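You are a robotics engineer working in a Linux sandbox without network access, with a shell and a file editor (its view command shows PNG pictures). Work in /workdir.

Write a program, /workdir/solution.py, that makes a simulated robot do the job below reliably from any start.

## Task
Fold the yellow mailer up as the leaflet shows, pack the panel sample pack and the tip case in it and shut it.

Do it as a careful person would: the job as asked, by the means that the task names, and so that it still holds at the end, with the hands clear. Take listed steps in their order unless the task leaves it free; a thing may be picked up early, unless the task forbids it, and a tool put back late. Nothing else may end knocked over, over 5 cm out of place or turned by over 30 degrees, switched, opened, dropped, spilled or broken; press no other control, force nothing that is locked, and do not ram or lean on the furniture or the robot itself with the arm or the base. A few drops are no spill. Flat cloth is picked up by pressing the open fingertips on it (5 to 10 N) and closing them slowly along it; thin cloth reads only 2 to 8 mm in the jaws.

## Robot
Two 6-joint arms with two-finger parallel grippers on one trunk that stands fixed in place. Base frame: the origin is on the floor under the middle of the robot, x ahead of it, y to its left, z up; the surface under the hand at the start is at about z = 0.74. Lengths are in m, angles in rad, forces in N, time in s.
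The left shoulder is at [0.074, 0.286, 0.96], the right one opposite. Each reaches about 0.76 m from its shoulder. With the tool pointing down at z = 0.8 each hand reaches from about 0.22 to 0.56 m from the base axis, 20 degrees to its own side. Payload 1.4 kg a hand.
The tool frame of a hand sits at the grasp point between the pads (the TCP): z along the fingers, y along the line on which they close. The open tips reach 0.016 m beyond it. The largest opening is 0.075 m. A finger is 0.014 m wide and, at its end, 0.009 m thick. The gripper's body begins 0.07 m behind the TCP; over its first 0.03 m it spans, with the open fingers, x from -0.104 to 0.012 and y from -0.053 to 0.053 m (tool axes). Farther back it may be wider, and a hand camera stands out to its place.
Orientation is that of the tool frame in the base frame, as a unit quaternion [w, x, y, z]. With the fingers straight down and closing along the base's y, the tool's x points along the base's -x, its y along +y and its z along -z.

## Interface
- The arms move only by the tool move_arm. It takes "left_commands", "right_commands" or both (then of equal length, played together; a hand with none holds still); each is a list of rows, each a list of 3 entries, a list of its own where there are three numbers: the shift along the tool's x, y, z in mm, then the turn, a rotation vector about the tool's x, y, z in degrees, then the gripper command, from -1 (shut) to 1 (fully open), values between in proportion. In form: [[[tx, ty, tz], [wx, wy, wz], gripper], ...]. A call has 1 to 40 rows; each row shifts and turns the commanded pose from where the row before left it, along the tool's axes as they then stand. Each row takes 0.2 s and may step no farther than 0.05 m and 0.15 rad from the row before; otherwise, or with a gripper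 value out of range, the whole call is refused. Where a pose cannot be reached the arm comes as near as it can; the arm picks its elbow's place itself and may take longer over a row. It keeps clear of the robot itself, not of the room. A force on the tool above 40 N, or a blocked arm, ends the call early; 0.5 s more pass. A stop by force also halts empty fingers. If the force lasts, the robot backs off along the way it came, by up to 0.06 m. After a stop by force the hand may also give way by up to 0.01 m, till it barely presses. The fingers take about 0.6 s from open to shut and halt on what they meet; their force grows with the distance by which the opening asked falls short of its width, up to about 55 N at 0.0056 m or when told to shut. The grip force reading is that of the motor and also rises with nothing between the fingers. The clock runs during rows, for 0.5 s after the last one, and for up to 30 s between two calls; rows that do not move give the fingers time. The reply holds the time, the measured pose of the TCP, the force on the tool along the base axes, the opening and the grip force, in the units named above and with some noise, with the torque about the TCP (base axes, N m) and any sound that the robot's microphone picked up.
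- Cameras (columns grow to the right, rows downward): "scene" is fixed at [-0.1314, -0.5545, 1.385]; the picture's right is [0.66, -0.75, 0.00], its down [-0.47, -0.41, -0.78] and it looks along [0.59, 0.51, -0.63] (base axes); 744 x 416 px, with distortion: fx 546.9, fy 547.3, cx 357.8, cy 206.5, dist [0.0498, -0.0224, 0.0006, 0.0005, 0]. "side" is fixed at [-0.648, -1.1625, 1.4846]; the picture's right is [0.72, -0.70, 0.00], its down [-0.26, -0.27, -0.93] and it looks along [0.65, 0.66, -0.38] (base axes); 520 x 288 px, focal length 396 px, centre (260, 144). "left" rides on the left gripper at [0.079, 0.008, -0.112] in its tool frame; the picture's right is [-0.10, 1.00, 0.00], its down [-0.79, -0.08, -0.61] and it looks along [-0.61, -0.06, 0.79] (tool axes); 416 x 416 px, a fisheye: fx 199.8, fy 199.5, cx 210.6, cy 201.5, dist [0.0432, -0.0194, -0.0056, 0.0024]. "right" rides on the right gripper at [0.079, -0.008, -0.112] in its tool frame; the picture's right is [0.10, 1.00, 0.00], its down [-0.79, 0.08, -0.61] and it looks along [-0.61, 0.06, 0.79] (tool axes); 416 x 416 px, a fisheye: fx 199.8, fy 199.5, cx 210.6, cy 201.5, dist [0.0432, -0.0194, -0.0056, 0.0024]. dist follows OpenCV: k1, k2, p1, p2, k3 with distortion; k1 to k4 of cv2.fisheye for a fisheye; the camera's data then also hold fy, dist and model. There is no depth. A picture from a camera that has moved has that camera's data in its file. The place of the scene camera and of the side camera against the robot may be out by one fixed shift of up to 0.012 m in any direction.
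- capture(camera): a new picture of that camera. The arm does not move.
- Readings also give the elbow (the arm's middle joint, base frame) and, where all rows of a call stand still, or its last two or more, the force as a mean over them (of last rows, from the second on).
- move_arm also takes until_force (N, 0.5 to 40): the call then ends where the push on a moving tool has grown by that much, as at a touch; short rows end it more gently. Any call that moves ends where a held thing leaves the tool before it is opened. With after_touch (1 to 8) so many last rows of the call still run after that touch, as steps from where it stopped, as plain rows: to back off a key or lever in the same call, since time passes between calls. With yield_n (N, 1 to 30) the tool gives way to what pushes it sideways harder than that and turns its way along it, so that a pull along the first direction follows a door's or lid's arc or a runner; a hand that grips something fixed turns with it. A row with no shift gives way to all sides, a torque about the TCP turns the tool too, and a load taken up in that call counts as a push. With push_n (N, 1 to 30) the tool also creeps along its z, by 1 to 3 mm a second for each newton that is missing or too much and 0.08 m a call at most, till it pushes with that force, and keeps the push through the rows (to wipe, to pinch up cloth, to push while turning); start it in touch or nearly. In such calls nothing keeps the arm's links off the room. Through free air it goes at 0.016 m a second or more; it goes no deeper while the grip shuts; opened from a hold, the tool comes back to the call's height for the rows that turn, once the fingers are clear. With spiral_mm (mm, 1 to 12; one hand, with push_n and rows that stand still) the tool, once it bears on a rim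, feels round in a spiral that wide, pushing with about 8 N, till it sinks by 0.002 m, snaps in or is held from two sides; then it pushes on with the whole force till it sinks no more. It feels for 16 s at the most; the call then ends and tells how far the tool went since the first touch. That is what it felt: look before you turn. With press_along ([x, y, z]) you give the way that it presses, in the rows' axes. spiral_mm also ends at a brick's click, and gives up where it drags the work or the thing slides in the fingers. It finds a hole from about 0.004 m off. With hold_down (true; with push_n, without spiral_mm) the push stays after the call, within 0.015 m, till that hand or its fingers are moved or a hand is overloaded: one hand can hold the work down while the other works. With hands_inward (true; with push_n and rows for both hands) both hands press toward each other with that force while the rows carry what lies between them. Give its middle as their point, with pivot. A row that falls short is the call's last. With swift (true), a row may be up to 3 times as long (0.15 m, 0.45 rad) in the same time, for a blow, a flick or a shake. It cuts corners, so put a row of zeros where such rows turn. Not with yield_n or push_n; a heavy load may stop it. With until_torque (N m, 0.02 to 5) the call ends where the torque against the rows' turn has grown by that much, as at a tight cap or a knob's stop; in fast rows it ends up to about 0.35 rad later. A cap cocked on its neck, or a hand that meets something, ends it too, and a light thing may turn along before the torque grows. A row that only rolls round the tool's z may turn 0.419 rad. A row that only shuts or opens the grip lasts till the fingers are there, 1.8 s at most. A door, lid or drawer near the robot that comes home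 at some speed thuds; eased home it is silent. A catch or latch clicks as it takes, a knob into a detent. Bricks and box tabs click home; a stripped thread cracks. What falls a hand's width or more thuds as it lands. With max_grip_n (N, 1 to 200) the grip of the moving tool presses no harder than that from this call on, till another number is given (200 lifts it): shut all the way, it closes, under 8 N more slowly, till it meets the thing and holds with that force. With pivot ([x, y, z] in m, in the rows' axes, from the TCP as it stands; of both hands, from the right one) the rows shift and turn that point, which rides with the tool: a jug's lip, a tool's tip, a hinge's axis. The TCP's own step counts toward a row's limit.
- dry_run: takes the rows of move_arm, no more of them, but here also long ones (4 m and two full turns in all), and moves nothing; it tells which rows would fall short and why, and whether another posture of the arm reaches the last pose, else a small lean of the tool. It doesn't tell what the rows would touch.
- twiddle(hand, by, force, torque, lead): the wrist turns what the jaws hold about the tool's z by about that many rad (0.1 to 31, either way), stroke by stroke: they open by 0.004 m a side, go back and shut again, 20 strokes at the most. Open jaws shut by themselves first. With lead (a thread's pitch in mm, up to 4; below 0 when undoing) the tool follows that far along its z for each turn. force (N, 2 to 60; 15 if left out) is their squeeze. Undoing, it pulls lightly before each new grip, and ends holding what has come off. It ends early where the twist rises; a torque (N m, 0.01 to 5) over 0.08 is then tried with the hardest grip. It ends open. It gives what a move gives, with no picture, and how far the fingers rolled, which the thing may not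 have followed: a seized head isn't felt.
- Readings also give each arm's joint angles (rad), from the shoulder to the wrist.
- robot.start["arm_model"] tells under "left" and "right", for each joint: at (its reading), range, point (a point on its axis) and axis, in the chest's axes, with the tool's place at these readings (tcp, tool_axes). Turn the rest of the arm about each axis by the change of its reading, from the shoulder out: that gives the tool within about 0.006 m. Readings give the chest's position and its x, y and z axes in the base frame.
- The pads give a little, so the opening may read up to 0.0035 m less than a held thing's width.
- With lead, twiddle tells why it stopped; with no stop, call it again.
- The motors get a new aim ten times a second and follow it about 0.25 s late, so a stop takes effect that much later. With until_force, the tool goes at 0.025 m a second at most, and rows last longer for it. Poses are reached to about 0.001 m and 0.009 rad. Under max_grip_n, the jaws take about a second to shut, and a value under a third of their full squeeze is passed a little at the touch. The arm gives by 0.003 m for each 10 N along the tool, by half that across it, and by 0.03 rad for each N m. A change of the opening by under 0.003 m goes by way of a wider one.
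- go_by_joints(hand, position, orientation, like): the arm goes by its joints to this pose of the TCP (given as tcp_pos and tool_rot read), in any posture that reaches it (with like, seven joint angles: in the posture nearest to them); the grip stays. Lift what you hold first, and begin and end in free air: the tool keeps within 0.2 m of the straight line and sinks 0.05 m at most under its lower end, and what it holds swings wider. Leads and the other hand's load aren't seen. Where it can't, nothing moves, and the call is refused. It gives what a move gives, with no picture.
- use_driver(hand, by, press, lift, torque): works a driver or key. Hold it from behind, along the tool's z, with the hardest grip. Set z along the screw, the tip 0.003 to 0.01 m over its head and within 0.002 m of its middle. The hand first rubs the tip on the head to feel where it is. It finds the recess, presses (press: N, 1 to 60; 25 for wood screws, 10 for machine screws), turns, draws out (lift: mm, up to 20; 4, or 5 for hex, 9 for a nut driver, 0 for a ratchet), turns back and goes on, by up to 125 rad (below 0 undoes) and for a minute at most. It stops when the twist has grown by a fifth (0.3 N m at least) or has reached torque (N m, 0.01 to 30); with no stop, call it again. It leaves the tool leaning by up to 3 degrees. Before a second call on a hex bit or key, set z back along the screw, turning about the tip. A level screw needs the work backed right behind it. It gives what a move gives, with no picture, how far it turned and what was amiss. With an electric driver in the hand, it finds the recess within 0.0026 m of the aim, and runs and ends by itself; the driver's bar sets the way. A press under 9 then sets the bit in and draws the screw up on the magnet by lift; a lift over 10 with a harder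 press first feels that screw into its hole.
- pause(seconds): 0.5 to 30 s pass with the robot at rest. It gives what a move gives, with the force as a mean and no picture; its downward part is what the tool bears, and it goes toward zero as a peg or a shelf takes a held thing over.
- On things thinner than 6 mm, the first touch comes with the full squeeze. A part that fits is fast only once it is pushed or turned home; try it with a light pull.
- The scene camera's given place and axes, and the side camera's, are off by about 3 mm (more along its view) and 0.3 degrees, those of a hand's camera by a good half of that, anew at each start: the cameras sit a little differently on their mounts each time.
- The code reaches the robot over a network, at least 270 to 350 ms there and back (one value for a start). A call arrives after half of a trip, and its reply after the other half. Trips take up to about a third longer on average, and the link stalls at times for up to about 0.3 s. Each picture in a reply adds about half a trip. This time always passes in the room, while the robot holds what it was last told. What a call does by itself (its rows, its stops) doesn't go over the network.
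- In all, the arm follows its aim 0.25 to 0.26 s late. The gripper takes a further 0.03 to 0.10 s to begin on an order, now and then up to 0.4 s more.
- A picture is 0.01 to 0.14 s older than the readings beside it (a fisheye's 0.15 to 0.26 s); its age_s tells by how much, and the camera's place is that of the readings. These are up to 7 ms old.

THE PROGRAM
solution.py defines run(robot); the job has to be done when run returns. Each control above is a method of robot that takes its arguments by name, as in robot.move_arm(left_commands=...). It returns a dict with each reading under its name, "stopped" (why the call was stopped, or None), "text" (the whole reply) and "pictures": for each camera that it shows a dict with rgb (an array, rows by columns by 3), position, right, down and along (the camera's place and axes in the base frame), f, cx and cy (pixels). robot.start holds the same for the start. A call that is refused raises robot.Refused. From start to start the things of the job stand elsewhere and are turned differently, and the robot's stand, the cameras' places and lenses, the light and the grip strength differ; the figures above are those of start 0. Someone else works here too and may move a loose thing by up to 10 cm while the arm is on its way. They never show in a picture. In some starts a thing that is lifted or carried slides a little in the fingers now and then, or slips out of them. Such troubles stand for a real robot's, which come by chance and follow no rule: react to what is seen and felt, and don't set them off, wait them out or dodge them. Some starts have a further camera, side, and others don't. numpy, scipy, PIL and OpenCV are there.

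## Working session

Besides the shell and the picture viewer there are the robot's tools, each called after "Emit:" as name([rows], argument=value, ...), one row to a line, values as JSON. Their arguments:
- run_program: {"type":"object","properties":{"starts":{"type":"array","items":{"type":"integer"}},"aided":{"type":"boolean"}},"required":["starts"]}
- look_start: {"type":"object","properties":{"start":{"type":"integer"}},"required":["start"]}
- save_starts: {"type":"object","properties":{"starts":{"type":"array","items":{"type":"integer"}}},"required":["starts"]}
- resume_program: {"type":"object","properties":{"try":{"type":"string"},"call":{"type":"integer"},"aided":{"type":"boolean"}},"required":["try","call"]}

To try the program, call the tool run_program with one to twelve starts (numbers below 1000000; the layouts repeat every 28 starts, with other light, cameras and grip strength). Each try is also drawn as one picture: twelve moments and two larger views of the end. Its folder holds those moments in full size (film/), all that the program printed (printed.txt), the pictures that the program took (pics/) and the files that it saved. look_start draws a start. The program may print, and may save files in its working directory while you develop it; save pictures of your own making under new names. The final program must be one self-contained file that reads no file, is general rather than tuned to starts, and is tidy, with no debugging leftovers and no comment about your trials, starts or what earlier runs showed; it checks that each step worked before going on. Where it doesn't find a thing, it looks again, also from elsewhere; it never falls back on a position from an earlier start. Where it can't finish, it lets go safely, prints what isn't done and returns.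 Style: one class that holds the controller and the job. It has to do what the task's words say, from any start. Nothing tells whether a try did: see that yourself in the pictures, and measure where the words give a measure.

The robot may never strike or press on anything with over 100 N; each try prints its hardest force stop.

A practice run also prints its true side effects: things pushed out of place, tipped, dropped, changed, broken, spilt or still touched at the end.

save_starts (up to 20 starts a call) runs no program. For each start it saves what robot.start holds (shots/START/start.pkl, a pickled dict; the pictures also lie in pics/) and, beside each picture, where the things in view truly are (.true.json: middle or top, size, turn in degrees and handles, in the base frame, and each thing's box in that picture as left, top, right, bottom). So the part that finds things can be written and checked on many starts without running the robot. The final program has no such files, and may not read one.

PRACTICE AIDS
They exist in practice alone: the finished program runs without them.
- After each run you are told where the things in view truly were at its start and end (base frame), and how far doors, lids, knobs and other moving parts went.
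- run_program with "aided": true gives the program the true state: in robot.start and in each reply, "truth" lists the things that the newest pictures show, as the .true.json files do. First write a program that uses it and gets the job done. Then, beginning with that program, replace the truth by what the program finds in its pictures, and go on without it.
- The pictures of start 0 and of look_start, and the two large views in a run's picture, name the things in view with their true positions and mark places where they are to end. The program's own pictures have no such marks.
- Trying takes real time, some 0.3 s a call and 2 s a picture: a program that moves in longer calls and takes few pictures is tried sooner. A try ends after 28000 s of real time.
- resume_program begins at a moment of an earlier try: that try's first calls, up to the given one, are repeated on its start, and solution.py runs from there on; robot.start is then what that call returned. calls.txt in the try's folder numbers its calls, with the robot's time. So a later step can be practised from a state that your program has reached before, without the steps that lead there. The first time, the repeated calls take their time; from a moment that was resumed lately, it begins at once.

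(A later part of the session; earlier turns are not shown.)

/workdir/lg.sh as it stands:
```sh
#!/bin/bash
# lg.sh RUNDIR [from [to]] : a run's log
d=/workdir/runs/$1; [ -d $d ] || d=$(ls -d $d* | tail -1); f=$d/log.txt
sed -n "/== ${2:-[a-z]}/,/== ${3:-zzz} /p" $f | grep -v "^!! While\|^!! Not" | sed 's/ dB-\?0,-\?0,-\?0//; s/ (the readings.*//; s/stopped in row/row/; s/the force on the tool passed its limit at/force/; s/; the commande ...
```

```bash
cd /workdir && cat src/f_hold.py src/z_tail.py
```

```text
    # ------------------------------------------------------------------ holding and moving the box

    def note(self, *what):
        pass

    def look(self, side, touched=()):
        return self.match(self.snap(side), touched)

    def watch(self, side, angles=(), shift=3, yaw=2.5):
        """Look again after a touch that has left creases at about these angles: name -> (angle, spread)."""
        for name, (angle, spread) in dict(angles).items():
            self.expect(name, angle, spread)
        self.box_may_have_moved(shift, yaw)
        return self.look(side)

    def approach(self, side, pose, opening):
        """Go to a pose near the box, and make sure from there that the box is still where it was."""
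        before = self.box()
        self.travel(side, pose, opening)
        self.watch(side, shift=1.5, yaw=1)
        if self.apart(before, self.box()) > 30:
            raise Mishap("the mailer has moved")

    def posed(self, angles):
        """The panels' frames with some creases at other angles."""
        state = self.state.copy()
        for name, angle in angles.items():
            state[FOLD + INDEX[name]] = angle
        return self.panel_frames(state)

    def pin(self, side, place, lean, force):
        """Press the card onto the table with shut fingertips, and keep pressing."""
        self.let_go(side)
        pose = lambda height: self.at((side * place[0], place[1], height), 90 - 90 * side, (side * lean[0], lean[1]))
        self.approach(side, pose(70), 0)
        near = pose(CARD + 5 + np.hypot(*lean) / 7)
        self.move(side, near, step=15)
        self.settle(side, near)
        self.holding[side] = "pin", side
        self.push(side, 6, 4)
        self.push(side, 5, force, hold_down=True)
        self.note("pinned", side)

    def clasp(self, side, grip, thinnest=.9, thickest=7):
        """Shut the jaws, and check that they hold card."""
        self.stay(side, 4, 0, max_grip_n=200)
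        self.holding[side] = grip
        self.note(grip[0], side)
        if not thinnest < self.width(side) < thickest:
            raise Mishap(f"the {HAND[side]} hand missed the {grip[0]}")

    def take(self, side, kind, end=None):
        """Have the hand hold the box, by one of its grips."""
        grip = kind, side if end is None else end
        if self.holding.get(side) != grip:
            self.let_go(side)
            if "front" in kind or -side not in self.holding:
                self.park(-side)
            {"front": self.grip_front, "upright front": self.grip_upright_front, "ear": self.grip_back_ear,
             "wall": self.grip_wall, "lid": self.grip_lid}[kind](side, grip)

    def let_go(self, side):
        """Open the jaws and draw the hand clear of what it holds."""
        if self.holding.get(side, (None,))[0] in ITEMS and self.holds(side):
            self.rise(side, 110)
            self.travel(side, raised(self.holding[side][1], 50))
            return self.set_down(side, raised(self.holding[side][1], 1), 60, 16)
        kind = self.holding.pop(side, (None,))[0]
        if kind in ITEMS:
            self.items.pop(kind, None)
            self.stay(side, 3, 75, max_grip_n=200)
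        elif kind == "front":
            self.rebase(side)
            pose, out = self.true_pose(side), -self.box()[:3, 1]
            self.move(side, (pose, 12), (frame(place=out * 6) @ pose, 40), (frame(place=out * 22) @ pose, 72), step=6)
            self.expect("front", 44, 10)
        elif kind not in (None, "pin"):
            self.stay(side, 3, 34)
        if kind:
            self.rebase(side)
            clear = self.true_pose(side) @ frame(place=(0, 0, -90 if kind == "lid" else -62))
            self.move(side, clear, raised(clear, 20), step=15)
            self.watch(side)

    def grip_front(self, side, grip):
        """Take the half raised front wall from above; it comes upright as the jaws close and rise with its edge."""
        def astride(angle, slack):
            cos, sin = polar(angle)
            depth = min(58.4 * (polar(start)[1] + max(sin - polar(max(start, 58))[1], 0)) - 6, 40)
            span = (depth * cos + CARD) / sin
            return self.at((grip[1] * 50, -54 - 58.4 * cos + span / 2, 58.4 * sin - depth), 90 - 90 * grip[1]), min(span + slack, 75)

        start = min(self.angle("front"), 85)
        self.approach(side, raised(astride(start, 24)[0], 80), astride(start, 24)[1])
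        start = min(self.angle("front"), 85)
        self.move(side, astride(start, 24))
        self.settle(side, astride(start, 24)[0], 2)
        self.move(side, astride(start, 10), astride(start, 2))
        self.move(side, *[astride(angle, -1) for angle in np.linspace(start, 90, 13)], astride(90, 0), astride(90, 0), max_grip_n=12)
        self.note("astride", side)
        self.stay(side, 2, 9)
        self.move(side, self.at((grip[1] * 50, -54, 20), 90 - 90 * grip[1]), step=4)
        self.clasp(side, grip)
        self.watch(side, {"front": (90, 4)}, 6)

    def grip_upright_front(self, side, grip):
        """Take the creased front wall from above, and hold it a little short of upright."""
        def astride(angle):
            return self.at((side * 38, -54 - 24 / np.tan(np.radians(angle)), 24), 90 - 90 * side, (side * 27, angle - 90))

        start = np.clip(self.angle("front"), 70, 90)
        self.approach(side, astride(start) @ frame(place=(0, 0, -75)), 36)
        self.move(side, astride(start), astride(84))
        self.settle(side, astride(84), 1.5)
        self.clasp(side, grip)
        self.watch(side, {"front": (84, 3)})

    def grip_back_ear(self, side, grip):
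        """Take a back ear, bring the back wall upright by it and press the box down."""
        def astride(angle):
            ear = self.posed({"back": angle, "back ear" + END[side]: 90})[INDEX["back ear" + END[side]]]
            return self.at(apply(ear, (side * 117, 84, CARD / 2)), -90, (0, 47 - angle))

        self.approach(side, raised(astride(self.angle("back")) @ frame(place=(0, 0, -50)), 30), 32)
        start = self.angle("back")
        self.move(side, astride(start) @ frame(place=(0, 0, -50)), astride(start))
        self.settle(side, astride(start), 1.5)
        self.clasp(side, grip)
        self.move(side, *[raised(astride(angle), 2) for angle in np.linspace(start, 85, 3)], step=6)
        self.press_down(side, 6)
        self.watch(side, {"back": (87, 3), "back ear" + END[side]: (90, 2)})
        self.trim_back(side)

    def trim_back(self, side):
        """Have the back wall a little short of upright, where a side flap can pass the lid and go in."""
        for _ in range(3):
            self.note("trim", side)
            if 85 < self.angle("back") < 89.3:
                return
            hinge = self.box() @ frame(place=(0, 54, 0))
            self.rebase(side)
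            turned = hinge @ frame(turn((np.radians(86.5 - self.angle("back")), 0, 0))) @ inverse(hinge)
            self.move(side, raised(turned @ self.true_pose(side), 3))
            self.press_down(side, 6)
            self.watch(side, {"back": (87, 2.5)})

    def grip_wall(self, side, grip):
        """Take a finished side wall; the hand leans the farther forward once the wings are being folded."""
        y, lean = (-15, 40) if self.angle("tuck") > 30 else (-8, 33)
        astride = lambda z: self.at((side * 85, y, z), -90, (0, -lean))
        self.approach(side, astride(85), 36)
        self.move(side, astride(85), astride(35))
        self.settle(side, astride(35))
        self.clasp(side, grip, 4, 14)

    def at_lid(self, side, out, up, inward, lean):
        """Pose of a hand that comes from the side, with its jaws across the lid's plane."""
        lid = self.panel_frames(self.state)[INDEX["lid"]] @ frame(turn((-np.pi / 2, 0, 0)), (0, 113.1, CARD / 2))
        return self.box() @ lid @ tool((side * out, -inward, up), 90 - 90 * side, (side * lean, 0))

    def grip_lid(self, side, grip):
        """Take the upright lid from the side, over its flat wing."""
        self.approach(side, self.at_lid(side, 165, 80, 0, 66), 36)
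        self.move(side, self.at_lid(side, 140, 70, 0, 66), self.at_lid(side, 64, 50, 0, 66))
        self.settle(side, self.at_lid(side, 64, 50, 0, 66), 1.5)
        self.clasp(side, grip)

    def carry(self, side, way):
        """Slide the box, which the hand holds, through places (x, y, z, yaw)."""
        self.park(-side)
        self.rebase(side)
        hold, places = inverse(self.box()) @ self.true_pose(side), np.vstack([self.state[BOX], *way])
        places[:, 3] = np.unwrap(places[:, 3], period=360)
        places[1:-1] = (places[:-2] + 2 * places[1:-1] + places[2:]) / 4
        self.move(side, *[raised(planar(*place), 5) @ hold for place in places], planar(*places[-1]) @ hold, step=12)
        self.placed(side, hold)

    def placed(self, side, hold):
        """Take the box's place from the hand that holds it, and check it in a picture."""
        self.set_box(self.true_pose(side) @ inverse(hold))
        self.watch(side, shift=4)
        self.note("placed", side)
        if self.width(side) < .9:
            raise Mishap("the mailer has slipped out")

    def grips(self):
        """The ways in which the box can be moved as it is now: hand, kind of grip, end of the box."""
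        if self.locked:
            return [(side, "wall", side) for side in self.locked]
        if self.angle("front") > 65 and all(kind != "front" for kind, _ in self.holding.values()):
            return [(side, "upright front", side) for side in HAND]
        return [(side, "front", end) for side in HAND for end in HAND]

    def bring(self, step, side, favourite=None, avoid=None):
        """Slide the box to where there is room for a step, if need be by one grip after another."""
        judge = lambda places: self.fitness(step, side, places, avoid)
        for _ in range(4):
            cost, plans = judge(self.state[BOX][None])[1][0] + (abs(wrap(self.state[BOX][3] + 90)) > 66) * 1e4, []
            for hand, *grip in self.grips():
                hold, held = grip_pose(*grip), self.holding.get(hand) == tuple(grip)
                if cost > 30 and (held or self.ease(hand, self.box() @ frame(place=(0, -22 * (grip[0] == "front"), -8)) @ hold) > 0):
                    price, _, way = self.route(hand, hold, judge)
                    if way:
                        plans.append((price + 25 * (not held) + 25 * (hand != favourite), hand, grip, way))
            if not plans or min(plans)[0] > cost + 25:
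                break
            _, hand, grip, way = min(plans)
            self.take(hand, *grip)
            self.carry(hand, way)
        self.note("room %s %.0f %s" % (step, judge(self.state[BOX][None])[0][0], self.state[BOX].round()))

    def nudge(self, pose, points, normals, middle, gyration, worth, height=0):
        """Push a thing along the table at that point of its rim after which `worth` rates its pose highest."""
        pushes, arms = -50 * normals, points - middle
        spins = np.cross(arms, pushes)[:, 2] / (gyration ** 2 + (arms ** 2).sum(1))
        ends = pose @ planar(*(points + pushes).T, np.degrees(spins)) @ planar(*(-points).T, 0)
        points, ways, plans = apply(pose, points * (1, 1, 0)), -normals @ pose[:3, :3].T, []
        values = worth(ends)
        for index in np.argsort(-values)[:24]:
            for side in HAND:
                bearing = np.degrees(np.arctan2(*(self.arms[side]["points"][0] - points[index])[1::-1]))
                leans = [size * ways[index, :2] for size in (7, 18)] + [size * polar(bearing) for size in (25, 42) if height]
                for lean in leans:
                    for facing in bearing + np.arange(-90, 91, 45):
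                        stroke = np.array([tool(points[index] + ways[index] * along + UP * up, facing, lean)
                                           for along, up in ((-24 - height, 60), (-24 - height, 7), (42, 7))])
                        if self.ease(side, stroke).min() > 4:
                            plans.append((np.linalg.norm(lean) / 10 - values[index], len(plans), side, stroke))
        for _, _, side, stroke in sorted(plans):
            if self.hand_room(side, stroke[1], 0) > 3:
                self.park(-side)
                self.travel(side, stroke[0], 0)
                self.move(side, stroke[1])
                self.settle(side, stroke[1])
                self.push(side, 7, 3)
                shift = frame(place=stroke[2][:3, 3] - stroke[1][:3, 3])
                self.play(side, [(blend(self.command[side], shift @ self.command[side], k / 14), 0) for k in range(1, 15)],
                          push_n=3, press_along=self.downward(side))
                self.note("nudged", side)
                self.rise(side, 130)
                return side
        raise Mishap("no place to push at is in reach")

    # ------------------------------------------------------------------ the job

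    def explore(self):
        shots = self.survey()
        shots += self.calibrate()
        self.note_items(shots)
        self.map_table(shots)
        self.explored = True

    def recover(self):
        """After a mishap, get both hands clear and see how things stand."""
        for side in sorted(HAND, key=lambda side: side in self.holding):
            if side not in self.holding and self.where(side)[2] < 215:
                self.holding[side] = "card" if self.opening[side] < self.width(side) - 1 else "pin", side
            for action in (self.let_go, self.park):
                with contextlib.suppress(Mishap):
                    action(side)

    def steps(self):
        """The job: what each step is called, whether it is done, and how to do it."""
        bent = lambda name, angle: lambda: self.angle(name) > angle
        yield "finding the mailer", lambda: self.explored, self.explore
        yield "clearing the table", lambda: self.cleared, self.clear_table
        yield "raising the front wall", bent("front", 27), self.raise_front
        yield "folding the back wall", bent("back", 52), self.crease_back
        yield "folding the front wall", bent("front", 70), self.crease_front
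        for side in (-1, 1):
            for wall in ("back", "front"):
                yield f"folding the {HAND[side]} {wall} ear", bent(f"{wall} ear{END[side]}", 76), partial(self.fold_ear, side, wall)
        for side in (1, -1):
            yield f"rolling the {HAND[side]} wall", partial(self.locked.__contains__, side), partial(self.roll_side, side)
        for name in ITEMS:
            yield f"packing the {name}", partial(self.packed.__contains__, name), partial(self.pack, name)
        yield "folding the right wing", bent("wing+", 88), partial(self.fold_wing, 1)
        yield "folding the tuck flap", bent("tuck", 45), self.fold_tuck
        yield "folding the left wing", bent("wing-", 88), partial(self.fold_wing, -1)
        yield "shutting the lid", lambda: self.lid_slope() < 12, self.shut_lid

    def achieve(self, what, done, action, tries=7):
        """Work at a step till it is seen to be done."""
        for _ in range(tries):
            if done():
                return True
            try:
                action()
            except Mishap as mishap:
                print(f"While {what}: {mishap}.")
                self.recover()
        return done()

    def run(self):
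        steps = list(self.steps())
        while steps and self.achieve(*steps[0]):
            steps.pop(0)
        self.recover()
        print("Not done: " + ", ".join(step[0] for step in steps) if steps else "The mailer is folded, packed and shut.")


def run(robot):
    MailerJob(robot).run()
```

```bash
cd /workdir && cat src/f_zfold.py
```

```text
    # ------------------------------------------------------------------ folding

    def touching(self, name, angles, flat, facing, lean, gap=0.0):
        """Pose of a hand whose shut fingers touch a panel's outer face, with their tip over a point of the flat blank."""
        panel = self.posed(angles)[INDEX[name]]
        pose = tool(apply(panel, (*flat, 0)), facing, lean)
        up, wide, thick = lattice(np.linspace(0, 1, 43), np.linspace(0, 1, 7), (-1, 1)).reshape(-1, 3).T
        fingers = np.c_[-7 - 78 * up + (14 + 83 * up) * wide, thick * (9 + 14 * up), TIP - 84 * up]
        points = apply(inverse(panel) @ pose, fingers)
        family = [INDEX[other] for other in PANELS if self.hangs_on(other, name)]
        pose[:3, 3] -= panel[:3, 2] * (gap + points[np.isin(self.panel_at(points), family), 2].max())
        return self.box() @ pose

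    def hangs_on(self, name, ancestor):
        return name is not None and (name == ancestor or self.hangs_on(PANELS[name][0], ancestor))

    def levers(self, boxes):
        """The ways to lever the front wall up (hand, place along it, facing, roll), and how good each is for each box pose."""
        ways = [(side, x, facing, roll) for side in HAND for x in (-62, -35, 35, 62) for facing in (0, 180) for roll in (30, 42)]
        eases = [np.min([self.ease(side, boxes @ tool((x, y, z), facing, (0, lean)))
                         for y, z, lean in ((-83, 50, 0), (-83, 2, -2), (-65, 22, roll))], 0) for side, x, facing, roll in ways]
        return ways, np.array([np.minimum(ease, 14) + roll / 3 - abs(x) / 15 - 10 * np.maximum(3 - ease, 0)
                               for ease, (_, x, _, roll) in zip(eases, ways)])

    def raise_front(self):
        """Get the front wall off the table, far enough to take hold of it."""
        ways, merits = self.levers(self.box())
        if merits.max() > 8:
            return self.lever_front(*ways[merits.argmax()])
        worth = lambda boxes: self.levers(boxes)[1].max(0) + 2 * np.minimum(self.room(apply(boxes, self.footprint())).min(1), 10)
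        rim = np.flatnonzero(self.edge_cut & (self.panel_at(self.edge_point + 25 * self.edge_normal) < 0))[::2]
        side = self.nudge(self.box(), self.edge_point[rim], self.edge_normal[rim], (0, 55, CARD / 2), 120, worth)
        self.watch(side, shift=30, yaw=10)

    def lever_front(self, side, x, facing, roll):
        """Pin the floor with one finger, catch the front wall's edge with the other and roll the hand."""
        out, up = 58.4 * polar(self.angle("front"))
        opening, outer = out + (1 if up < 4 else 5), 1 if facing == 0 else -1
        pose = lambda gap, z: self.at((x, -54 - out - gap, z), facing, (0, -2), outer * opening / 2)
        self.park(-side)
        self.approach(side, pose(4, 50 + up), opening)
        near = pose(opening - out + .6, 8)
        self.move(side, near)
        self.settle(side, near)
        self.touch_down(side, 24 if up < 4 else 16)
        self.note("down", side, outer * opening / 2)
        self.stay(side, 7, 0, push_n=24 if up < 4 else 18, max_grip_n=6)
        self.note("shut", side, outer * opening / 2)
        held, rolled = self.width(side), 0
        pivot = frame(place=(0, -outer * (held / 2 + 9), TIP))
        while rolled < roll and self.width(side) > max(held - 12, 15):
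            rows = [(self.command[side] @ pivot @ frame(turn((np.radians(-outer * k * roll / 15), 0, 0))) @ inverse(pivot), 0) for k in range(1, 6)]
            self.play(side, rows, push_n=18, max_grip_n=12, press_along=self.downward(side))
            self.note("roll", side, outer * held / 2)
            rolled += roll / 3
        start, width, lift = self.command[side], self.width(side), -np.array(self.downward(side))
        self.play(side, [(start @ frame(place=lift * (8 + 6 * k)), min(75, width + 4 * k)) for k in range(6)], max_grip_n=200)
        self.rise(side, 75)
        self.watch(side, {"front": (.55 * (self.angle("front") + rolled) - 2, 10)})

    def crease_back(self, side=1):
        """One hand pins the back wall while the other, which holds the front wall, shuts the blank like a book."""
        def swung(angle, lean, radius):
            out, up = radius * polar(angle)
            return self.box() @ frame(turn((-np.radians(lean), 0, 0)), (0, 54 - out, up)) @ frame(place=(0, 54, 0)) @ hold

        def swing(start, end, **options):
            goals = [swung(*goal) for goal in np.linspace(start, end, int(np.abs(np.subtract(end, start)).max() / 8) + 2)[1:]]
            self.move(side, *goals, step=8, **options)
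            self.note("swing%d" % end[0], side)

        def reached():
            """Where the floor's front crease has got to: how far behind the back one, and how high."""
            return apply(inverse(self.box()) @ self.true_pose(side) @ inverse(hold), (0, -54, 0))[1:] - (54, 0)

        self.bring("book", side, side)
        self.take(side, "front")
        self.pin(-side, (60, 100), (38, 14), 18)
        self.rebase(side)
        hold, pressing = inverse(self.box()) @ self.true_pose(side), lambda: dict(push_n=9, press_along=self.downward(side))
        swing((0, 0, 108), (106, 12, 106))
        led = 106
        while reached()[0] < 8 and led < 125:
            swing((led, 12, 106), (led + 6, 12, 106))
            led += 6
        self.push(side, 3, 7, hold_down=True)
        self.rebase(-side)
        self.move(-side, self.true_pose(-side) @ frame(place=(0, 0, -30)), self.at((-side * 150, 125, 130), 90 + 90 * side, (-side * 30, 5)))
        del self.holding[-side]
        self.park(-side)
        self.note("left", side)
        swing((led, 12, 106), (128, 12, 106), **pressing())
        self.rebase(side)
        for led in (134, 140, 144, 148, 152, 156):
            if reached()[1] > 64:
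                swing((led - 1, 12, 108), (led, 12, 108))
        self.wait(6)
        self.move(side, swung(120, 6, 118))
        self.rebase(side)
        swing((120, 6, 118), (92, -32, 112))
        self.push(side, 5, 8)
        swing((92, -32, 108), (55, -22, 108), **pressing())
        self.rebase(side)
        swing((55, -22, 108), (30, -10, 108))
        swing((30, -10, 108), (6, 0, 108))
        self.expect("back", 68, 8)
        self.expect("front", 82, 6)
        self.placed(side, hold)
        self.bring("front", side, side)
        self.let_go(side)

    def crease_front(self, side=1):
        """Bend the front wall far over, so that it springs back no farther than upright."""
        against = lambda angle, y=-99, gap=0: self.touching("front", {"front": angle}, (side * 55, y), 90 - 90 * side, (side * 30, 0), gap)
        self.bring("front", side)
        self.park(side)
        self.pin(-side, (62, 22), (30, -8), 25)
        self.approach(side, raised(against(self.angle("front"), -112, 8), 60), 0)
        start = self.angle("front")
        self.move(side, against(start, -112, 8))
        self.move(side, against(start + 10, -108), *[against(angle, np.interp(angle, (55, 90), (-108, -99)))
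                                                     for angle in (70, 90, 110, 125, 140, 155, 170) if angle > start + 15], step=6)
        self.push(side, 8, 6)
        self.note("over", side)
        self.wait(10)
        self.rebase(side)
        self.move(side, against(120), against(90), against(60, -108, 5), raised(against(60, -108, 5), 60))
        self.watch(side, {"front": (85, 8), "front ear+": (-12, 6), "front ear-": (-12, 6)})
        self.let_go(-side)

    def fold_ear(self, side, wall):
        """While the other hand holds the front wall, bend an ear so far in that it springs back to a right angle."""
        if self.holding.get(-side, ("",))[0] != "upright front" or self.fitness("ears", side, self.state[BOX][None])[0] < 0:
            self.bring("ears", side, -side)
        self.take(-side, "upright front")
        if wall == "front":
            return self.push_ear(side, wall, 158, 0, ((45, 110, 150), (-12, 0, 14)), 4)
        if self.angle("back ear" + END[side]) < 30:
            self.push_ear(side, wall, 75, -90, ((45, 75), (-15, -22)), .5)
        self.push_ear(side, wall, 158, 0, ((45, 100), (-20, -20)), 4)

    def push_ear(self, side, wall, most, facing, leans, dwell):
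        """With shut fingertips, push an ear round to an angle and come away again."""
        ear, start = wall + " ear" + END[side], self.angle(wall)

        def against(angle, gap=0):
            leaning, height = start, 20
            if wall == "back":
                leaning, height = np.interp(angle, (0, 25, 60, 100), (start, 84, 84, start + 2)), np.interp(angle, (45, 90), (28, 18))
            flat = (side * 123, (54 + height) * (1 if wall == "back" else -1))
            return self.touching(ear, {ear: angle, wall: start if gap > 6 else leaning}, flat, 90 + side * (facing - 90),
                                 (side * 43, np.interp(angle, *leans)), gap)

        beside = lambda angle: frame(place=self.box()[:3, 0] * side * 40) @ against(angle, 10)
        self.approach(side, raised(beside(self.angle(ear)), 70), 0)
        first, rest = self.angle(ear), .58 * most - 2
        self.move(side, beside(first), against(first, 8))
        self.move(side, *[against(angle) for angle in np.arange(most, first + 5, -15)[::-1]], step=6)
        self.note(ear, side)
        self.wait(dwell)
        self.move(side, *[against(angle, 3) for angle in np.arange(most - 20, rest, -20)], against(rest, 7), step=8)
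        self.move(side, frame(place=self.box()[:3, 0] * side * 25) @ against(rest, 7))
        self.rise(side, 110)
        self.watch(side, {ear: (rest, 10), wall: (start, 5)})

    def rolled(self, side):
        return self.angle("outer" + END[side]) > 70 and self.angle("top" + END[side]) + self.angle("inner" + END[side]) > 165

    def roll_side(self, side):
        """Raise a side flap, bend it over the ears and pinch it together."""
        def jaws(x, z, lean, opening, finger=-1):
            """The end of the inner (-1) or outer (1) finger's pad at that place."""
            return self.at((side * x, -8, z + 3), -90, (side * lean, -33), -finger * side * opening / 2), opening

        def under(angle, deep, gap=0.0):
            """The shut fingers' inner flank under the flap's edge."""
            x, z = (88.2, 0) + 122.8 * polar(angle) - deep * polar(50) + (9 + deep / 6) * polar(-40)
            return jaws(x + gap, z + 2, 40, 0)

        self.bring("roll", side, -side)
        self.park(side)
        self.take(-side, "wall" if -side in self.locked else "ear")
        if self.rolled(side):
            return self.seat_side(side)
        self.clicks = 0
        start = max(self.angle("outer" + END[side]), 20)
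        if start > 55 or self.angle("top" + END[side]) + self.angle("inner" + END[side]) > 40:
            self.approach(side, raised(jaws(150, 86, 38, 44)[0], 30), 44)
            self.press_down(-side, 6)
            self.move(side, jaws(150, 86, 38, 44))
        else:
            self.approach(side, raised(under(start, 30, 30)[0], 80), 0)
            self.rebase(-side)
            hold, edge = raised(self.true_pose(-side), 6), self.box() @ frame(place=(-side * 88.2, 0, 0))
            self.move(-side, hold, edge @ frame(turn((0, np.radians(-side * 11 * (self.angle("outer" + END[side]) < 18)), 0))) @ inverse(edge) @ hold)
            self.move(side, under(start, 30, 30), under(start, 30))
            self.note("under", side)
            self.move(-side, hold)
            self.press_down(-side, 6)
            self.note("back down", -side)
            self.move(side, *[under(*goal) for goal in ((30, 27), (40, 24), (48, 22), (57, 20)) if goal[0] > start], jaws(139, 85, 40, 0), step=6)
            self.note("raised", side)
        self.move(side, jaws(121, 86, 40, 20 + self.opening[side] / 2), jaws(104, 84, 36, 48), jaws(92, 82, 32, 60), step=6)
        self.note("upright", side, side * self.width(side) / 2)
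        self.move(side, jaws(76, 79, 35, 58), jaws(64, 73, 35, 48), jaws(90, 50, 35, 34, 1), step=4)
        self.move(side, jaws(89, 44, 20, 42, 1), step=4)
        self.note("over", side, -side * self.width(side) / 2)
        self.move(side, jaws(89, 36, 6, 38, 1), step=4)
        self.move(side, jaws(89, 22, 0, 34, 1), jaws(89, 14, 0, 32, 1), step=3)
        self.note("wrapped", side, -side * self.width(side) / 2)
        self.rebase(side)
        self.move(side, jaws(89.5, 13, 0, 20, 1), jaws(89.5, 13, 0, 10, 1), step=1.5, max_grip_n=200)
        self.stay(side, 5, 0)
        self.note("pinched", side)
        self.move(side, jaws(89.5, 5, 0, 0, 1), step=1.5, opening=0)
        self.move(side, jaws(89.5, 8, 0, 14, 1), step=1.5)
        self.stay(side, 3)
        self.move(side, jaws(89.5, 13, 0, 28, 1), step=1.5)
        self.rise(side, 85)
        self.watch(side, {"outer" + END[side]: (90, 3), "top" + END[side]: (78, 8), "inner" + END[side]: (102, 8)}, 5)
        if self.rolled(side):
            self.seat_side(side)

    def seat_side(self, side):
        """Press a rolled side wall down till its tabs click into the slots; if they don't, ease them over and press again."""
        astride = lambda z, opening, x=83.5: (self.at((side * x, -8, z), -90, (0, -33)), opening)
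        self.approach(side, astride(90, 0)[0], 0)
        for force in (0, 4, 8, 15):
            if force:
                self.move(side, astride(85, 26), astride(22, 26))
                self.settle(side, astride(22, 26)[0])
                self.move(side, astride(22, 16), astride(21, 0), astride(12, 0), step=1, max_grip_n=force)
                self.note("eased", side)
                self.move(side, astride(12, 14), astride(14, 22), astride(85, 26), step=8, max_grip_n=200)
                self.rebase(side)
            self.move(side, astride(85, 0), astride(71, 0))
            self.settle(side, astride(71, 0)[0])
            self.touch_down(side, 18)
            self.note("seated", side)
            self.rise(side, 85)
            if self.clicks:
                self.locked.add(side)
                break
            self.watch(side, {"top" + END[side]: (74, 8), "inner" + END[side]: (104, 8)})
        self.watch(side, {"top" + END[side]: (88, 3), "inner" + END[side]: (92, 3)} if side in self.locked else {})

    def fold_wing(self, side):
        """Push a wing round with one finger of the open hand, then pinch it against the lid."""
        lean = 66 if self.angle("tuck") > 30 else 55

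        def front_pad(out, inward, opening=48):
            return self.at_lid(side, out, 44, inward - opening / 2, lean), opening

        self.bring("wing", side, -side)
        self.take(-side, "wall")
        self.let_go(side)
        self.approach(side, front_pad(150, -25)[0] @ frame(place=(0, 0, -30)), 48)
        self.move(side, front_pad(150, -25), front_pad(112, -22))
        self.move(side, front_pad(112, 26), front_pad(98, 36), front_pad(77, 35), step=6)
        self.note("wing90", side)
        self.move(side, front_pad(64, 28), front_pad(54, 21), step=6)
        self.move(side, front_pad(54, 10, 14), front_pad(54, 5, 4), step=3)
        self.wait(1)
        self.note("pinched", side)
        self.move(side, front_pad(54, 12, 20), step=3)
        self.rebase(side)
        self.move(side, front_pad(57, 24, 42), front_pad(65, 34, 52), front_pad(85, 38, 56), front_pad(130, 38, 56), step=6)
        self.watch(side, {"wing" + END[side]: (96, 8), "lid": (self.angle("lid"), 4)})

    def fold_tuck(self, side=1, most=112):
        """While the other hand holds the lid, bend the tuck flap forward."""
        against = lambda angle, reach, gap=0: self.touching("tuck", {"tuck": angle}, (side * 20, reach), -90, (side * 15, -35), gap)
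        beside = lambda pose: frame(place=self.box()[:3, 0] * side * 100) @ pose
        self.bring("tuck", side)
        self.take(-side, "lid")
        self.let_go(side)
        self.approach(side, beside(against(0, 238, 10)), 0)
        self.move(side, beside(against(0, 238, 10)), against(0, 238, 10))
        self.lead[side] = np.zeros(3)
        self.follow(side, [against(35, 245), against(65, 254)], holder=-side)
        self.follow(side, [against(90, 256), against(most, 256)], 4, holder=-side)
        self.wait(1)
        self.note("tuck", side)
        rest = .56 * most - 2
        self.move(side, *[against(angle, 256, 3) for angle in np.arange(most - 20, rest, -20)], against(rest - 10, 256, 10), step=8)
        self.move(side, beside(against(rest - 10, 256, 10)))
        self.watch(side, {"tuck": (rest, 8)})
        self.let_go(-side)

    def lid_slope(self):
        return 180 - self.angle("back") - self.angle("lid")

    def lid_jaws(self, side, place, pitch, opening):
        """Jaws across the lid's front edge, with the rear finger at a place."""
        tilted = frame(turn((np.radians(pitch), 0, 0)), place)
        return self.box() @ tilted @ tool((0, -opening / 2, 3), 90 - 90 * side, (side * 25, 0)), opening

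    def shut_lid(self, side=1):
        """Astride the lid's front edge, one finger swings the lid down while the other keeps the tuck pushed in."""
        def spots(slope, tuck, ahead, behind):
            back = np.interp(slope, (88, 95), (87.5, 85))
            frames = self.posed({"back": back, "lid": 180 - back - slope, "tuck": tuck})
            return apply(frames[INDEX["tuck"]], (0, 217.6 + ahead, 0)), apply(frames[INDEX["lid"]], (0, 217.6 - behind, 0))

        def vee(slope, tuck, ahead, behind):
            front, rear = spots(slope, tuck, ahead, behind)
            return self.lid_jaws(side, rear, np.degrees(np.arctan2(rear[2] - front[2], rear[1] - front[1])), np.linalg.norm(front - rear))

        on_lid = lambda slope, opening: self.lid_jaws(side, spots(slope, 90, 0, 30)[1], 2, opening)
        over = lambda height: self.lid_jaws(side, spots(self.lid_slope(), 90, 0, 0)[1] + (0, 5, height), 0, 36)
        self.bring("shut", side)
        self.park(-side)
        self.let_go(side)
        self.approach(side, frame(place=self.box()[:3, 0] * side * 110) @ over(40)[0], 36)
        self.move(side, over(35), over(20))
        self.settle(side, over(20)[0], 1.5)
        self.move(side, over(-5), vee(88, 100, 30, 9), vee(75, 106, 30, 13), step=4)
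        self.note("e75", side)
        self.move(side, vee(60, 110, 30, 18), vee(48, 112, 30, 22), step=4)
        self.note("e48", side)
        self.lead[side] = np.zeros(3)
        self.follow(side, [vee(36, 116, 30, 24)], 2, most=12)
        self.note("e36", side)
        self.follow(side, [vee(25, 114, 30, 24)], 3, most=12)
        self.note("e25", side)
        self.move(side, vee(16, 102, 16, 30), step=3)
        self.note("e16", side)
        self.move(side, on_lid(12, 48), on_lid(10, 62), on_lid(3, 62), step=4)
        self.touch_down(side, 14)
        self.note("pressed", side)
        self.rise(side, 130)
        self.watch(side, {"back": (84, 2), "lid": (85, 10), "tuck": (95, 10)}, 6, 4)
```

```bash
cd /workdir && cat src/g_pack.py src/b_kin.py
```

```text
    # ------------------------------------------------------------------ the items

    @staticmethod
    def item_grips(name, plain):
        """Poses of a hand that takes an item, in the item's frame, and how awkward they are. Plain ones fit into the box."""
        reach = ITEMS[name][0] / 2 - 14
        ways = (lattice((0, 180), 0, (-6, 2, 10, 18), 0) if plain else
                lattice((0, 180), reach * np.array([0, -.4, .4, 1]), np.arange(-15, 46, 7.5), (-14, -7, 0, 7, 14))).reshape(-1, 4)
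        return (np.array([planar(0, 0, 0, flip) @ tool((offset, 0, 7), 0, (lean, across)) for flip, offset, lean, across in ways]),
                np.abs(ways[:, 1:]) @ (.15, .08, .5))

    def best_grip(self, name, plain, *skip, hands=HAND):
        """The best way to take an item where it lies: room, hand and grip."""
        grips, awkward = self.item_grips(name, plain)
        poses, choices = self.items[name] @ grips, []
        for side in hands:
            room = np.minimum.reduce([self.ease(side, poses), self.ease(side, raised(poses, 50)) + 6,
                                      2 * self.hand_room(side, poses, ITEMS[name][1] + 20, name, *skip) + 2])
            best = np.argmax(np.minimum(room, 22) - awkward - 20 * (room < 2))
            choices.append((min(room[best], 22) - awkward[best] - 20 * (room[best] < 2), side, room[best], grips[best]))
        _, side, room, grip = max(choices)
        return room, side, grip

    def spot_merit(self, name, poses, busy):
        """How well an item would lie at each pose: out of the way, on the table and easy to take."""
        outline = apply(poses, lattice((-.5, 0, .5), (-.5, .5), 0).reshape(-1, 3) * ITEMS[name])
        merit = np.minimum.reduce([self.mapped(busy, outline) - 15, self.mapped(self.support, outline) - 5,
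                                   self.room(outline) - 8, self.item_room(outline, name) - 22]).min(-1)
        likely = merit > -60
        reach = [self.ease(side, poses[likely] @ grip) for side in HAND for grip in self.item_grips(name, True)[0]]
        merit[likely] = np.minimum(merit[likely], 2 * np.max(reach, 0) - 16)
        return merit

    def distances(self, points):
        """A map of the distance to the nearest of some points."""
        free = np.ones(MAP_SIZE[::-1], bool)
        cells = np.clip(np.rint((points.reshape(-1, 3)[:, :2] - MAP_CORNER) / MAP_STEP), 0, np.array(MAP_SIZE) - 1).astype(int)
        free[cells[:, 1], cells[:, 0]] = False
        taken = ndimage.binary_closing(~free, iterations=4) | ~free
        return (ndimage.distance_transform_edt(~taken) - ndimage.distance_transform_edt(taken)) * MAP_STEP

    def work_area(self):
        """Points of the table that the blank will sweep while it is being folded."""
        items, state, self.items = self.items, self.state.copy(), {}
        routes = [self.route(side, grip_pose("front", end), lambda places: self.fitness("book", 1, places))
                  for side in HAND for end in HAND if self.ease(side, self.box() @ grip_pose("front", end)) > 3]
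        places = [state[BOX], *min(routes, key=lambda route: route[0], default=(0, 0, []))[2]]
        points, place = [apply(planar(*place), self.footprint(1)) for place in places], places[-1]
        grid = lattice(np.arange(255, 480, 15), np.arange(-400, 140, 20), place[2], np.arange(-130, -49, 10)).reshape(-1, 4)
        for step, side in (("book", 1), ("ears", -1), ("ears", 1), ("roll", 1), ("roll", -1)):
            place = grid[np.argmin(self.fitness(step, side, grid)[1] + .15 * np.linalg.norm(wrap(grid - place) * (1, 1, 0, 2), axis=1))]
            flaps = lattice(np.arange(-235, 236, 15), np.arange(-70, 71, 14), 0).reshape(-1, 3)
            points.append(apply(planar(*place), self.footprint(1) if step == "book" else flaps))
            self.state[FOLD + INDEX["back"]] = 62
        self.items, self.state = items, state
        return np.vstack(points)

    def find_items(self):
        """Look over the whole table for items whose place is not known."""
        for side, pose in self.viewpoints():
            if set(ITEMS) <= set(self.items) | self.packed:
                return
            self.park(-side)
            self.travel(side, pose, 75)
            self.note_items([self.snap(side)])
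        if not set(ITEMS) <= set(self.items) | self.packed:
            raise Mishap("an item is not in sight")

    def sight_item(self, side, name):
        """Correct an item's place from a new picture. Gives how far it was off."""
        before = self.items.pop(name)
        found = self.find_item(self.snap(side), name, before)
        if not found:
            raise Mishap(f"the {name} is not where it was")
        self.items[name] = found[0] @ planar(0, 0, 0, 180 * (abs(wrap(heading(found[0]) - heading(before))) > 90))
        return self.apart(before, self.items[name])

    def pick(self, name, side, grip):
        self.park(-side)
        self.let_go(side)
        self.travel(side, raised(self.items[name] @ grip @ frame(place=(0, 0, -50)), 20), min(ITEMS[name][1] + 26, 75))
        if self.sight_item(side, name) > 30:
            raise Mishap(f"the {name} has moved")
        goal = self.items[name] @ grip
        self.move(side, raised(goal, 25), goal)
        self.settle(side, goal, 1.5)
        self.stay(side, 7, 0, max_grip_n=30)
        self.holding[side] = name, goal
        self.note("picked", side)
        if self.holds(side):
            self.move(side, raised(goal, 45))
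        if not self.holds(side):
            raise Mishap(f"the {HAND[side]} hand missed the {name}")

    def holds(self, side):
        return -7 < self.width(side) - ITEMS[self.holding[side][0]][1] < 5

    def set_down(self, side, goal, back, spread):
        """Lower the item in hand to a pose, open the jaws by `spread` and draw them back."""
        name = self.holding[side][0]
        self.move(side, goal @ frame(place=(0, 0, -20)), step=12)
        self.settle(side, goal @ frame(place=(0, 0, -20)), 1.5)
        self.move(side, goal, step=6)
        self.note("down", side)
        del self.holding[side]
        self.stay(side, 4, ITEMS[name][1] + spread, max_grip_n=200)
        self.rebase(side)
        self.move(side, self.true_pose(side) @ frame(place=(0, 0, -back)), step=15)

    def stage(self, name, busy):
        """If an item is in the way or hard to take, put it somewhere better. Tells whether it was moved."""
        self.find_items()
        merit, plans = self.spot_merit(name, self.items[name][None], busy)[0] - 30 * (self.best_grip(name, True)[0] < 3), []
        if merit >= 0 or self.moves[name] > 1 and merit > -70:
            return False
        if self.best_grip(name, False)[0] < 3:
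            self.rake(name)
            return True
        places = lattice(np.arange(200, 620, 15), np.arange(-480, 320, 15), self.state[BOX][2], np.arange(0, 360, 20)).reshape(-1, 4)
        spots = planar(*places[(self.mapped(busy, places) > -40) & (self.mapped(self.support, places) > 15)].T)
        merits = np.minimum(self.spot_merit(name, spots, busy), 25) - np.linalg.norm(spots[:, :3, 3] - self.items[name][:3, 3], axis=1) / 50
        for side in HAND:
            room, _, grip = self.best_grip(name, False, hands=[side])
            order = [index for index in np.argsort(-merits)[:3000] if merits[index] > merit + 12 and room >= 3]
            for index in np.array(order, int)[self.ease(side, spots[order] @ grip) > 6][:200]:
                if self.hand_room(side, spots[index] @ grip, ITEMS[name][1] + 16, name) > 4:
                    plans.append((merits[index] + min(room, 10), side, grip, spots[index]))
                    break
        if plans:
            self.note("stage %s %.0f -> %.0f %s" % (name, merit, max(plans)[0], max(plans)[3][:2, 3]))
            _, side, grip, spot = max(plans)
            self.pick(name, side, grip)
            self.travel(side, raised(spot @ grip, 50))
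            self.items[name] = spot
            self.moves[name] += 1
            self.set_down(side, raised(spot @ grip, 1), 60, 16)
            self.sight_item(side, name)
        return bool(plans)

    def rake(self, name):
        """Push an item that cannot be taken to where it can."""
        size, (grips, awkward) = np.array(ITEMS[name]), self.item_grips(name, False)
        rim = np.vstack([lattice(np.linspace(-.8, .8, 5), (-1, 1), 0).reshape(-1, 3), [(-1, 0, 0), (1, 0, 0)]])
        worth = lambda poses: np.max([np.minimum(self.ease(side, poses[:, None] @ grips), 25) - awkward for side in HAND], (0, 2))
        side = self.nudge(self.items[name], rim * size / 2, np.trunc(rim), (0, 0, 0), np.hypot(*size[:2]) / 3.5, worth, size[2])
        self.sight_item(side, name)

    def clear_table(self):
        """Put the items where the folding will not disturb them."""
        self.find_items()
        busy = self.distances(self.work_area())
        for _ in range(2):
            if not any([self.stage(name, busy) for name in sorted(ITEMS, key=lambda name: self.items[name][0, 3])]):
                break
        self.cleared = True

    def inside(self, pose, name):
        """Whether an item at that pose lies on the box's floor, within its walls."""
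        corners = apply(inverse(self.box()) @ pose, lattice((-.5, .5), (-.5, .5), 0).reshape(-1, 3) * ITEMS[name])
        return bool((np.abs(corners[:, :2]) < (86, 59)).all())

    def pack(self, name):
        self.find_items()
        if self.inside(self.items[name], name):
            return self.packed.add(name)
        room, side, grip = self.best_grip(name, True, "mailer")
        if room < 3:
            room, side, grip = self.best_grip(name, False, "mailer")
        pose = self.items[name] @ grip
        hand = apply(pose, np.vstack(self.hand_parts(side, 60)))
        self.bring("pack", side, avoid=np.vstack([hand, np.linspace(*self.linkage(side, pose)[1:], 6) - 30 * UP]))
        for side in HAND:
            self.park(side)
        room, side, grip = self.best_grip(name, True)
        if room < 3 and self.stage(name, self.distances(apply(self.box(), self.footprint(1))) - 70):
            return
        tip, tilt = BERTHS[name]
        berths = frame(turn((np.radians(tilt), 0, 0)), tip) @ planar(0, 0, -7, (0, 180)) @ grip
        berth = berths[np.argmax(np.minimum(*[self.ease(side, self.box() @ berths @ frame(place=(0, 0, -back))) for back in (0, 90)]))]
        self.pick(name, side, grip)
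        self.rise(side, 100)
        self.approach(side, self.box() @ berth @ frame(place=(0, 0, -92)), 0)
        if not self.holds(side):
            raise Mishap(f"the {name} has slipped out")
        self.items[name] = self.box() @ planar(tip[0], tip[1], CARD, 0)
        self.set_down(side, self.box() @ berth, 105, 8)
        self.stay(side, 3, 75)
        self.watch(side)
        self.sight_item(side, name)
        self.note("packed %s" % (inverse(self.box()) @ self.items[name])[:2, 3].round())
        if self.inside(self.items[name], name):
            self.packed.add(name)

    # ------------------------------------------------------------------ kinematics

    def read_arm(self, model):
        chest = frame(np.array(self.reading["chest axes"]).T, np.array(self.reading["chest position"]) * 1000)
        axes = np.array(model["axis"])[JOINTS] @ chest[:3, :3].T
        hand = frame(Rotation.from_matrix(np.array(model["tool_axes"]).T).as_matrix(), np.array(model["tcp"]) * 1000)
        return {"zero": np.array(model["at"])[JOINTS], "range": np.array(model["range"])[JOINTS],
                "points": apply(chest, np.array(model["point"])[JOINTS] * 1000),
                "axes": axes / np.linalg.norm(axes, axis=1)[:, None], "hand": chest @ hand}

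    def linkage(self, side, poses):
        """For any number of poses: the angles between the arm's links, and the places of its elbow and wrist."""
        arm = self.arms[side]
        foot, shoulder, elbow, knuckle, cross, flange = arm["points"]
        wrist = flange + arm["axes"][5] * ((cross - flange) @ arm["axes"][5])
        upper, fore, last = (np.linalg.norm(v) for v in (elbow - shoulder, knuckle - elbow, wrist - knuckle))
        wrist = poses[..., :3, :3] @ apply(inverse(arm["hand"]), wrist) + poses[..., :3, 3]
        bearing = np.arctan2(wrist[..., 1] - foot[1], wrist[..., 0] - foot[0])
        out = np.stack([np.cos(bearing), np.sin(bearing), 0 * bearing], -1)
        left, pointing = np.cross(UP, out), poses[..., :3, 2]
        pitch = np.arctan2((pointing * out).sum(-1), -pointing[..., 2]) - np.pi / 2
        shoulder = foot + out * np.linalg.norm((shoulder - foot)[:2]) + UP * (shoulder - foot)[2]
        far = ((wrist - shoulder) * out).sum(-1) - last * np.cos(pitch)
        high = (wrist - shoulder)[..., 2] - last * np.sin(pitch)
        span = np.hypot(far, high)
        bend = np.arccos(np.clip((span ** 2 - upper ** 2 - fore ** 2) / (2 * upper * fore), -1, 1))
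        rise = np.arctan2(high, far) + np.arctan2(fore * np.sin(bend), upper + fore * np.cos(bend))
        back = np.cross(left, pointing)
        roll = np.arctan2(-(poses[..., :3, 1] * back).sum(-1), (poses[..., :3, 0] * back).sum(-1))
        angles = [bearing, rise, bend, pitch - rise + bend, np.arcsin((pointing * left).sum(-1)), roll]
        elbow = shoulder + upper * (out * np.cos(rise)[..., None] + UP * np.sin(rise)[..., None])
        return np.stack(angles, -1), elbow, wrist

    def postures(self, side, poses):
        """Joint angles for any number of poses, whether or not they are within the joints' ranges."""
        arm = self.arms[side]
        if "signs" not in arm:
            arm["angles"] = self.linkage(side, arm["hand"])[0]
            nudged = np.array([self.forward(side, arm["zero"] + .02 * step) for step in np.eye(6)])
            arm["signs"] = np.sign(np.diag(self.linkage(side, nudged)[0] - arm["angles"]))
        return arm["zero"] + arm["signs"] * (self.linkage(side, poses)[0] - arm["angles"])

    def joints(self, side):
        return np.array(self.reading[HAND[side] + "_joint angles"])[JOINTS]

    def chain(self, side, joints):
        """Pose of the TCP, and the points and axes of the joints."""
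        arm, pose, points, axes = self.arms[side], np.eye(4), [], []
        for point, axis, angle in zip(arm["points"], arm["axes"], joints - arm["zero"]):
            points.append(pose[:3, :3] @ point + pose[:3, 3])
            axes.append(pose[:3, :3] @ axis)
            rotation = turn(axis * angle)
            pose = pose @ frame(rotation, point - rotation @ point)
        return pose @ arm["hand"], np.array(points), np.array(axes)

    def forward(self, side, joints):
        return self.chain(side, joints)[0]

    def solve(self, side, goal, joints, margin=0.03):
        """Joint angles nearest to a pose, and by how much (about mm) they miss it."""
        low, high = self.arms[side]["range"].T
        miss = np.inf
        for _ in range(40):
            pose, points, axes = self.chain(side, joints)
            error = np.r_[goal[:3, 3] - pose[:3, 3], 200 * turn_vector(goal[:3, :3] @ pose[:3, :3].T)]
            before, miss = miss, np.linalg.norm(error)
            if miss < 0.02 or abs(before - miss) < 0.01:
                break
            jacobian = np.vstack([np.cross(axes, pose[:3, 3] - points).T, 200 * axes.T])
            step = np.linalg.solve(jacobian.T @ jacobian + 30 * np.eye(6), jacobian.T @ error)
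            joints = np.clip(joints + step * min(1, 0.4 / np.abs(step).max()), low + margin, high - margin)
        return joints, miss

    def weight_torques(self, side, joints):
        pose, points, axes = self.chain(side, joints)
        middles = [(points[1] + points[2]) / 2, (points[2] + points[3]) / 2, (points[3] + points[4]) / 2,
                   points[5], apply(pose, (-44, 0, -90))]
        torques = np.zeros(6)
        for link, (mass, middle) in enumerate(zip((1.5, 1.0, .45, .4, .6), middles), 2):
            lever = (middle - points[:link]) / 1000
            torques[:link] -= 9.8 * mass * (axes[:link, 0] * lever[:, 1] - axes[:link, 1] * lever[:, 0])
        return torques

    def arm_errors(self, side, joints, torques, state):
        """By how much the joints truly stand beyond their readings, and how the arm's foot is displaced."""
        errors, foot = state[ARM[side]], self.arms[side]["points"][0]
        tilt = turn(errors[21:24])
        return (errors[:6] + errors[6:12] * torques + errors[12:18] * (joints - (.6 * side, .9, 1.4, 1, 1.57, 0)),
                frame(tilt, foot + errors[18:21] - tilt @ foot))

    def corrected(self, side, joints, torques, state):
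        beyond, foot = self.arm_errors(side, joints, torques, state)
        return foot @ self.forward(side, joints + beyond)

    def true_pose(self, side):
        joints = self.joints(side)
        return self.corrected(side, joints, self.weight_torques(side, joints), self.state)

    def box(self, state=None):
        return planar(*(self.state if state is None else state)[BOX])

    def where(self, side, across=0.0):
        """Place of the fingertips in the box frame."""
        return apply(inverse(self.box()) @ self.true_pose(side), (0, across, TIP))
```

```bash
cd /workdir && W=150 ./lg.sh 083_start24 sl sl2 | head -30; W=150 ./lg.sh 083_start12 sl | head -30; cat mock.py lay.py
```

```text
== sl call 608 t 1150
placed w8.6 g50 #613 86,-17,34 ln-1,-40 F1,-3,7 
room shut 26 [ 413. -113.  742.  -91.] #613 
e75 w31.3 g0 #626 -1,38,163 ln25,-9 F4,0,17 dB2,6,3 lid=10 tuck=96
e48 w31.9 g2 #628 -5,33,151 ln29,-32 F7,-2,17 dB2,6,3 tilt4 lid=16 tuck=116
e36 w31.4 g0 #632 -2,-25,104 ln31,-33 F-2,-2,3 dB1,9,3 tilt15 lid=68 tuck=98
e25 w31.3 g0 #634 0,-30,86 ln34,-43 F1,-2,5 dB1,10,3 tilt18 lid=78 tuck=95
e16 w32.5 g0 #636 -4,-28,83 ln26,-16 F2,-5,2 dB-4,38,4 lid=75 tuck=92
pressed w62.5 g0 #640 -4,-44,68 ln26,-2 F1,-1,3 dB-4,48,4 lid=71
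 end #643 lid=47 tuck=66
== sl2 call 643 t 1209
== sl3 call 653 t 1238
  STOP#658 row 3 (left hand): force 49 N
== end call 662 t 1264
== sl call 646 t 1279
placed w8.4 g60 #651 85,-15,35 ln0,-39 F2,-3,6 
room shut 25 [ 390. -159.  741.  274.] #651 
e75 w31.8 g0 #663 1,24,152 ln25,-5 F2,4,4 lid=20 tuck=110
e48 w31.5 g3 #665 0,-8,121 ln27,-21 F1,1,5 lid=46 tuck=116
e36 w31.8 g3 #669 0,-21,104 ln29,-33 F1,4,0 lid=59 tuck=113
e25 w32.8 g2 #671 -1,-31,87 ln32,-42 F2,-1,2 dB-1,4,0 lid=72 tuck=103
e16 w35.7 g2 #673 -2,-25,80 ln27,-17 F1,-3,4 dB-2,9,0 lid=80 tuck=91
pressed w62.0 g0 #677 -3,-33,57 ln26,-5 F2,-3,19 dB-2,9,0 lid=98 tuck=81
 end #680 
!! The mailer is folded, packed and shut.
== end call 684 t 1344
"dry run of the whole job with perfect moves: mock.py RUNDIR MARK [start] [until]"
from hx import *
class Mock:
    def __init__(s,d): s.d=d; s.n=0; s.things={}; s.ang={}; s.pose={k:d.forward(k,d.joints(k)) for k in HAND}
    def move_arm(s,left_commands=None,right_commands=None,**kw):
        d=s.d; side=-1 if left_commands else 1; r=dict(d.reading); r['stopped']=None; r['text']='click'; r={k:v for k,v in r.items() if 'reach' not in k}; s.n+=1; worst=0
        q=d.joints(side); s.pose[side]=d.command[side]
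        rows=left_commands or right_commands
        for t,w,g in rows:
            assert np.linalg.norm(t)<=50 and np.radians(np.linalg.norm(w))<=.15,(t,w)
        q,miss=d.posture(side,d.command[side],0)
        if miss>2: r['text']+=' short by %.3f m and 0 rad'%(miss/1000); print('  short',side,round(miss),[f.name for f in traceback.extract_stack()[-6:-2]])
        full=np.array(r[HAND[side]+'_joint angles'],float); full[JOINTS]=q; r[HAND[side]+'_joint angles']=full
        st=[f for f in traceback.extract_stack()]; names=[f.name for f in st]
        h=d.holding.get(side,(None,))[0]; w=2.7
        if 'grip_wall' in names or h=='wall': w=9
        if 'lever_front' in names: w=55
        if 'pick' in names: w=ITEMS[s.item][1]
        if h in ITEMS: w=ITEMS[h][1]
        r[HAND[side]+'_gripper_width']=max(d.opening[side],w)/1000; return r
    def pause(s,seconds): return s.d.reading
class M(Dev):
    def look(s,side): return 1
    def sight_item(s,side,name): return 0
    def pick(s,name,*a): s.robot.item=name; super().pick(name,*a)
    def nudge(s,*a):
        print('nudge',super().nudge(*a)); raise SystemExit
    def note(s,tag='',side=None,*a):
        if not side: print('   ',tag,'cpu%.0f'%time.process_time())
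    hist=[]
    def mark(s,n):
        LOG.write(n+' ')
        if n in ('ct','rfw','ffw','flfe','frfe','rlw','ptc','psp','ftf','flw','sl','end'): s.hist.append((s.state.copy(),dict(s.items)))
    def tell(s,*a): pass
    def save(s): pass
    def carry(s,side,way): print('    carry',side,s.holding[side],way[-1].round()); super().carry(side,way)
if __name__=='__main__':
    m=pickle.load(open(f'runs/{sys.argv[1]}/marks.pkl','rb'))[sys.argv[2]]; d=M.__new__(M); d.__dict__.update(dict(locked=set(),moves=dict.fromkeys(ITEMS,0),clicks=0,holding={},packed=set(),explored=True,cleared=False)); d.__dict__.update(m['d']); d.build_card_model(); d.robot=Mock(d)
    d.go(*sys.argv[3:])
    from mv import draw,tile
    T=[]
    for st,it in d.hist: d.state,d.items=st,it; T.append(draw(d))
    tile(T[:12],4)
from mv import *
SRC={0:('082','ct'),2:('082','ct'),3:('082','ct'),19:('082','ct'),23:('082','ct'),**{k:('083','ct') for k in (1,5,9,12,13,24)},**{k:('084','end') for k in (4,8,10,11,14,15,16,17,18,20,21,22)}}
def lay(k): return load(f'/workdir/runs/{SRC[k][0]}_start{k}',SRC[k][1])
if __name__=='__main__':
    T=[]; G=''
    for k in sorted(SRC):
        d=lay(k); im=draw(d)[60:,100:-20]; im=np.ascontiguousarray(im); cv2.putText(im,str(k),(5,20),0,.7,(255,255,255),2); T.append(cv2.resize(im,None,fx=.72,fy=.72,interpolation=cv2.INTER_AREA)); G+=f' {k}:{d.gauge.round()}'
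    tile(T,5); print(G)
```

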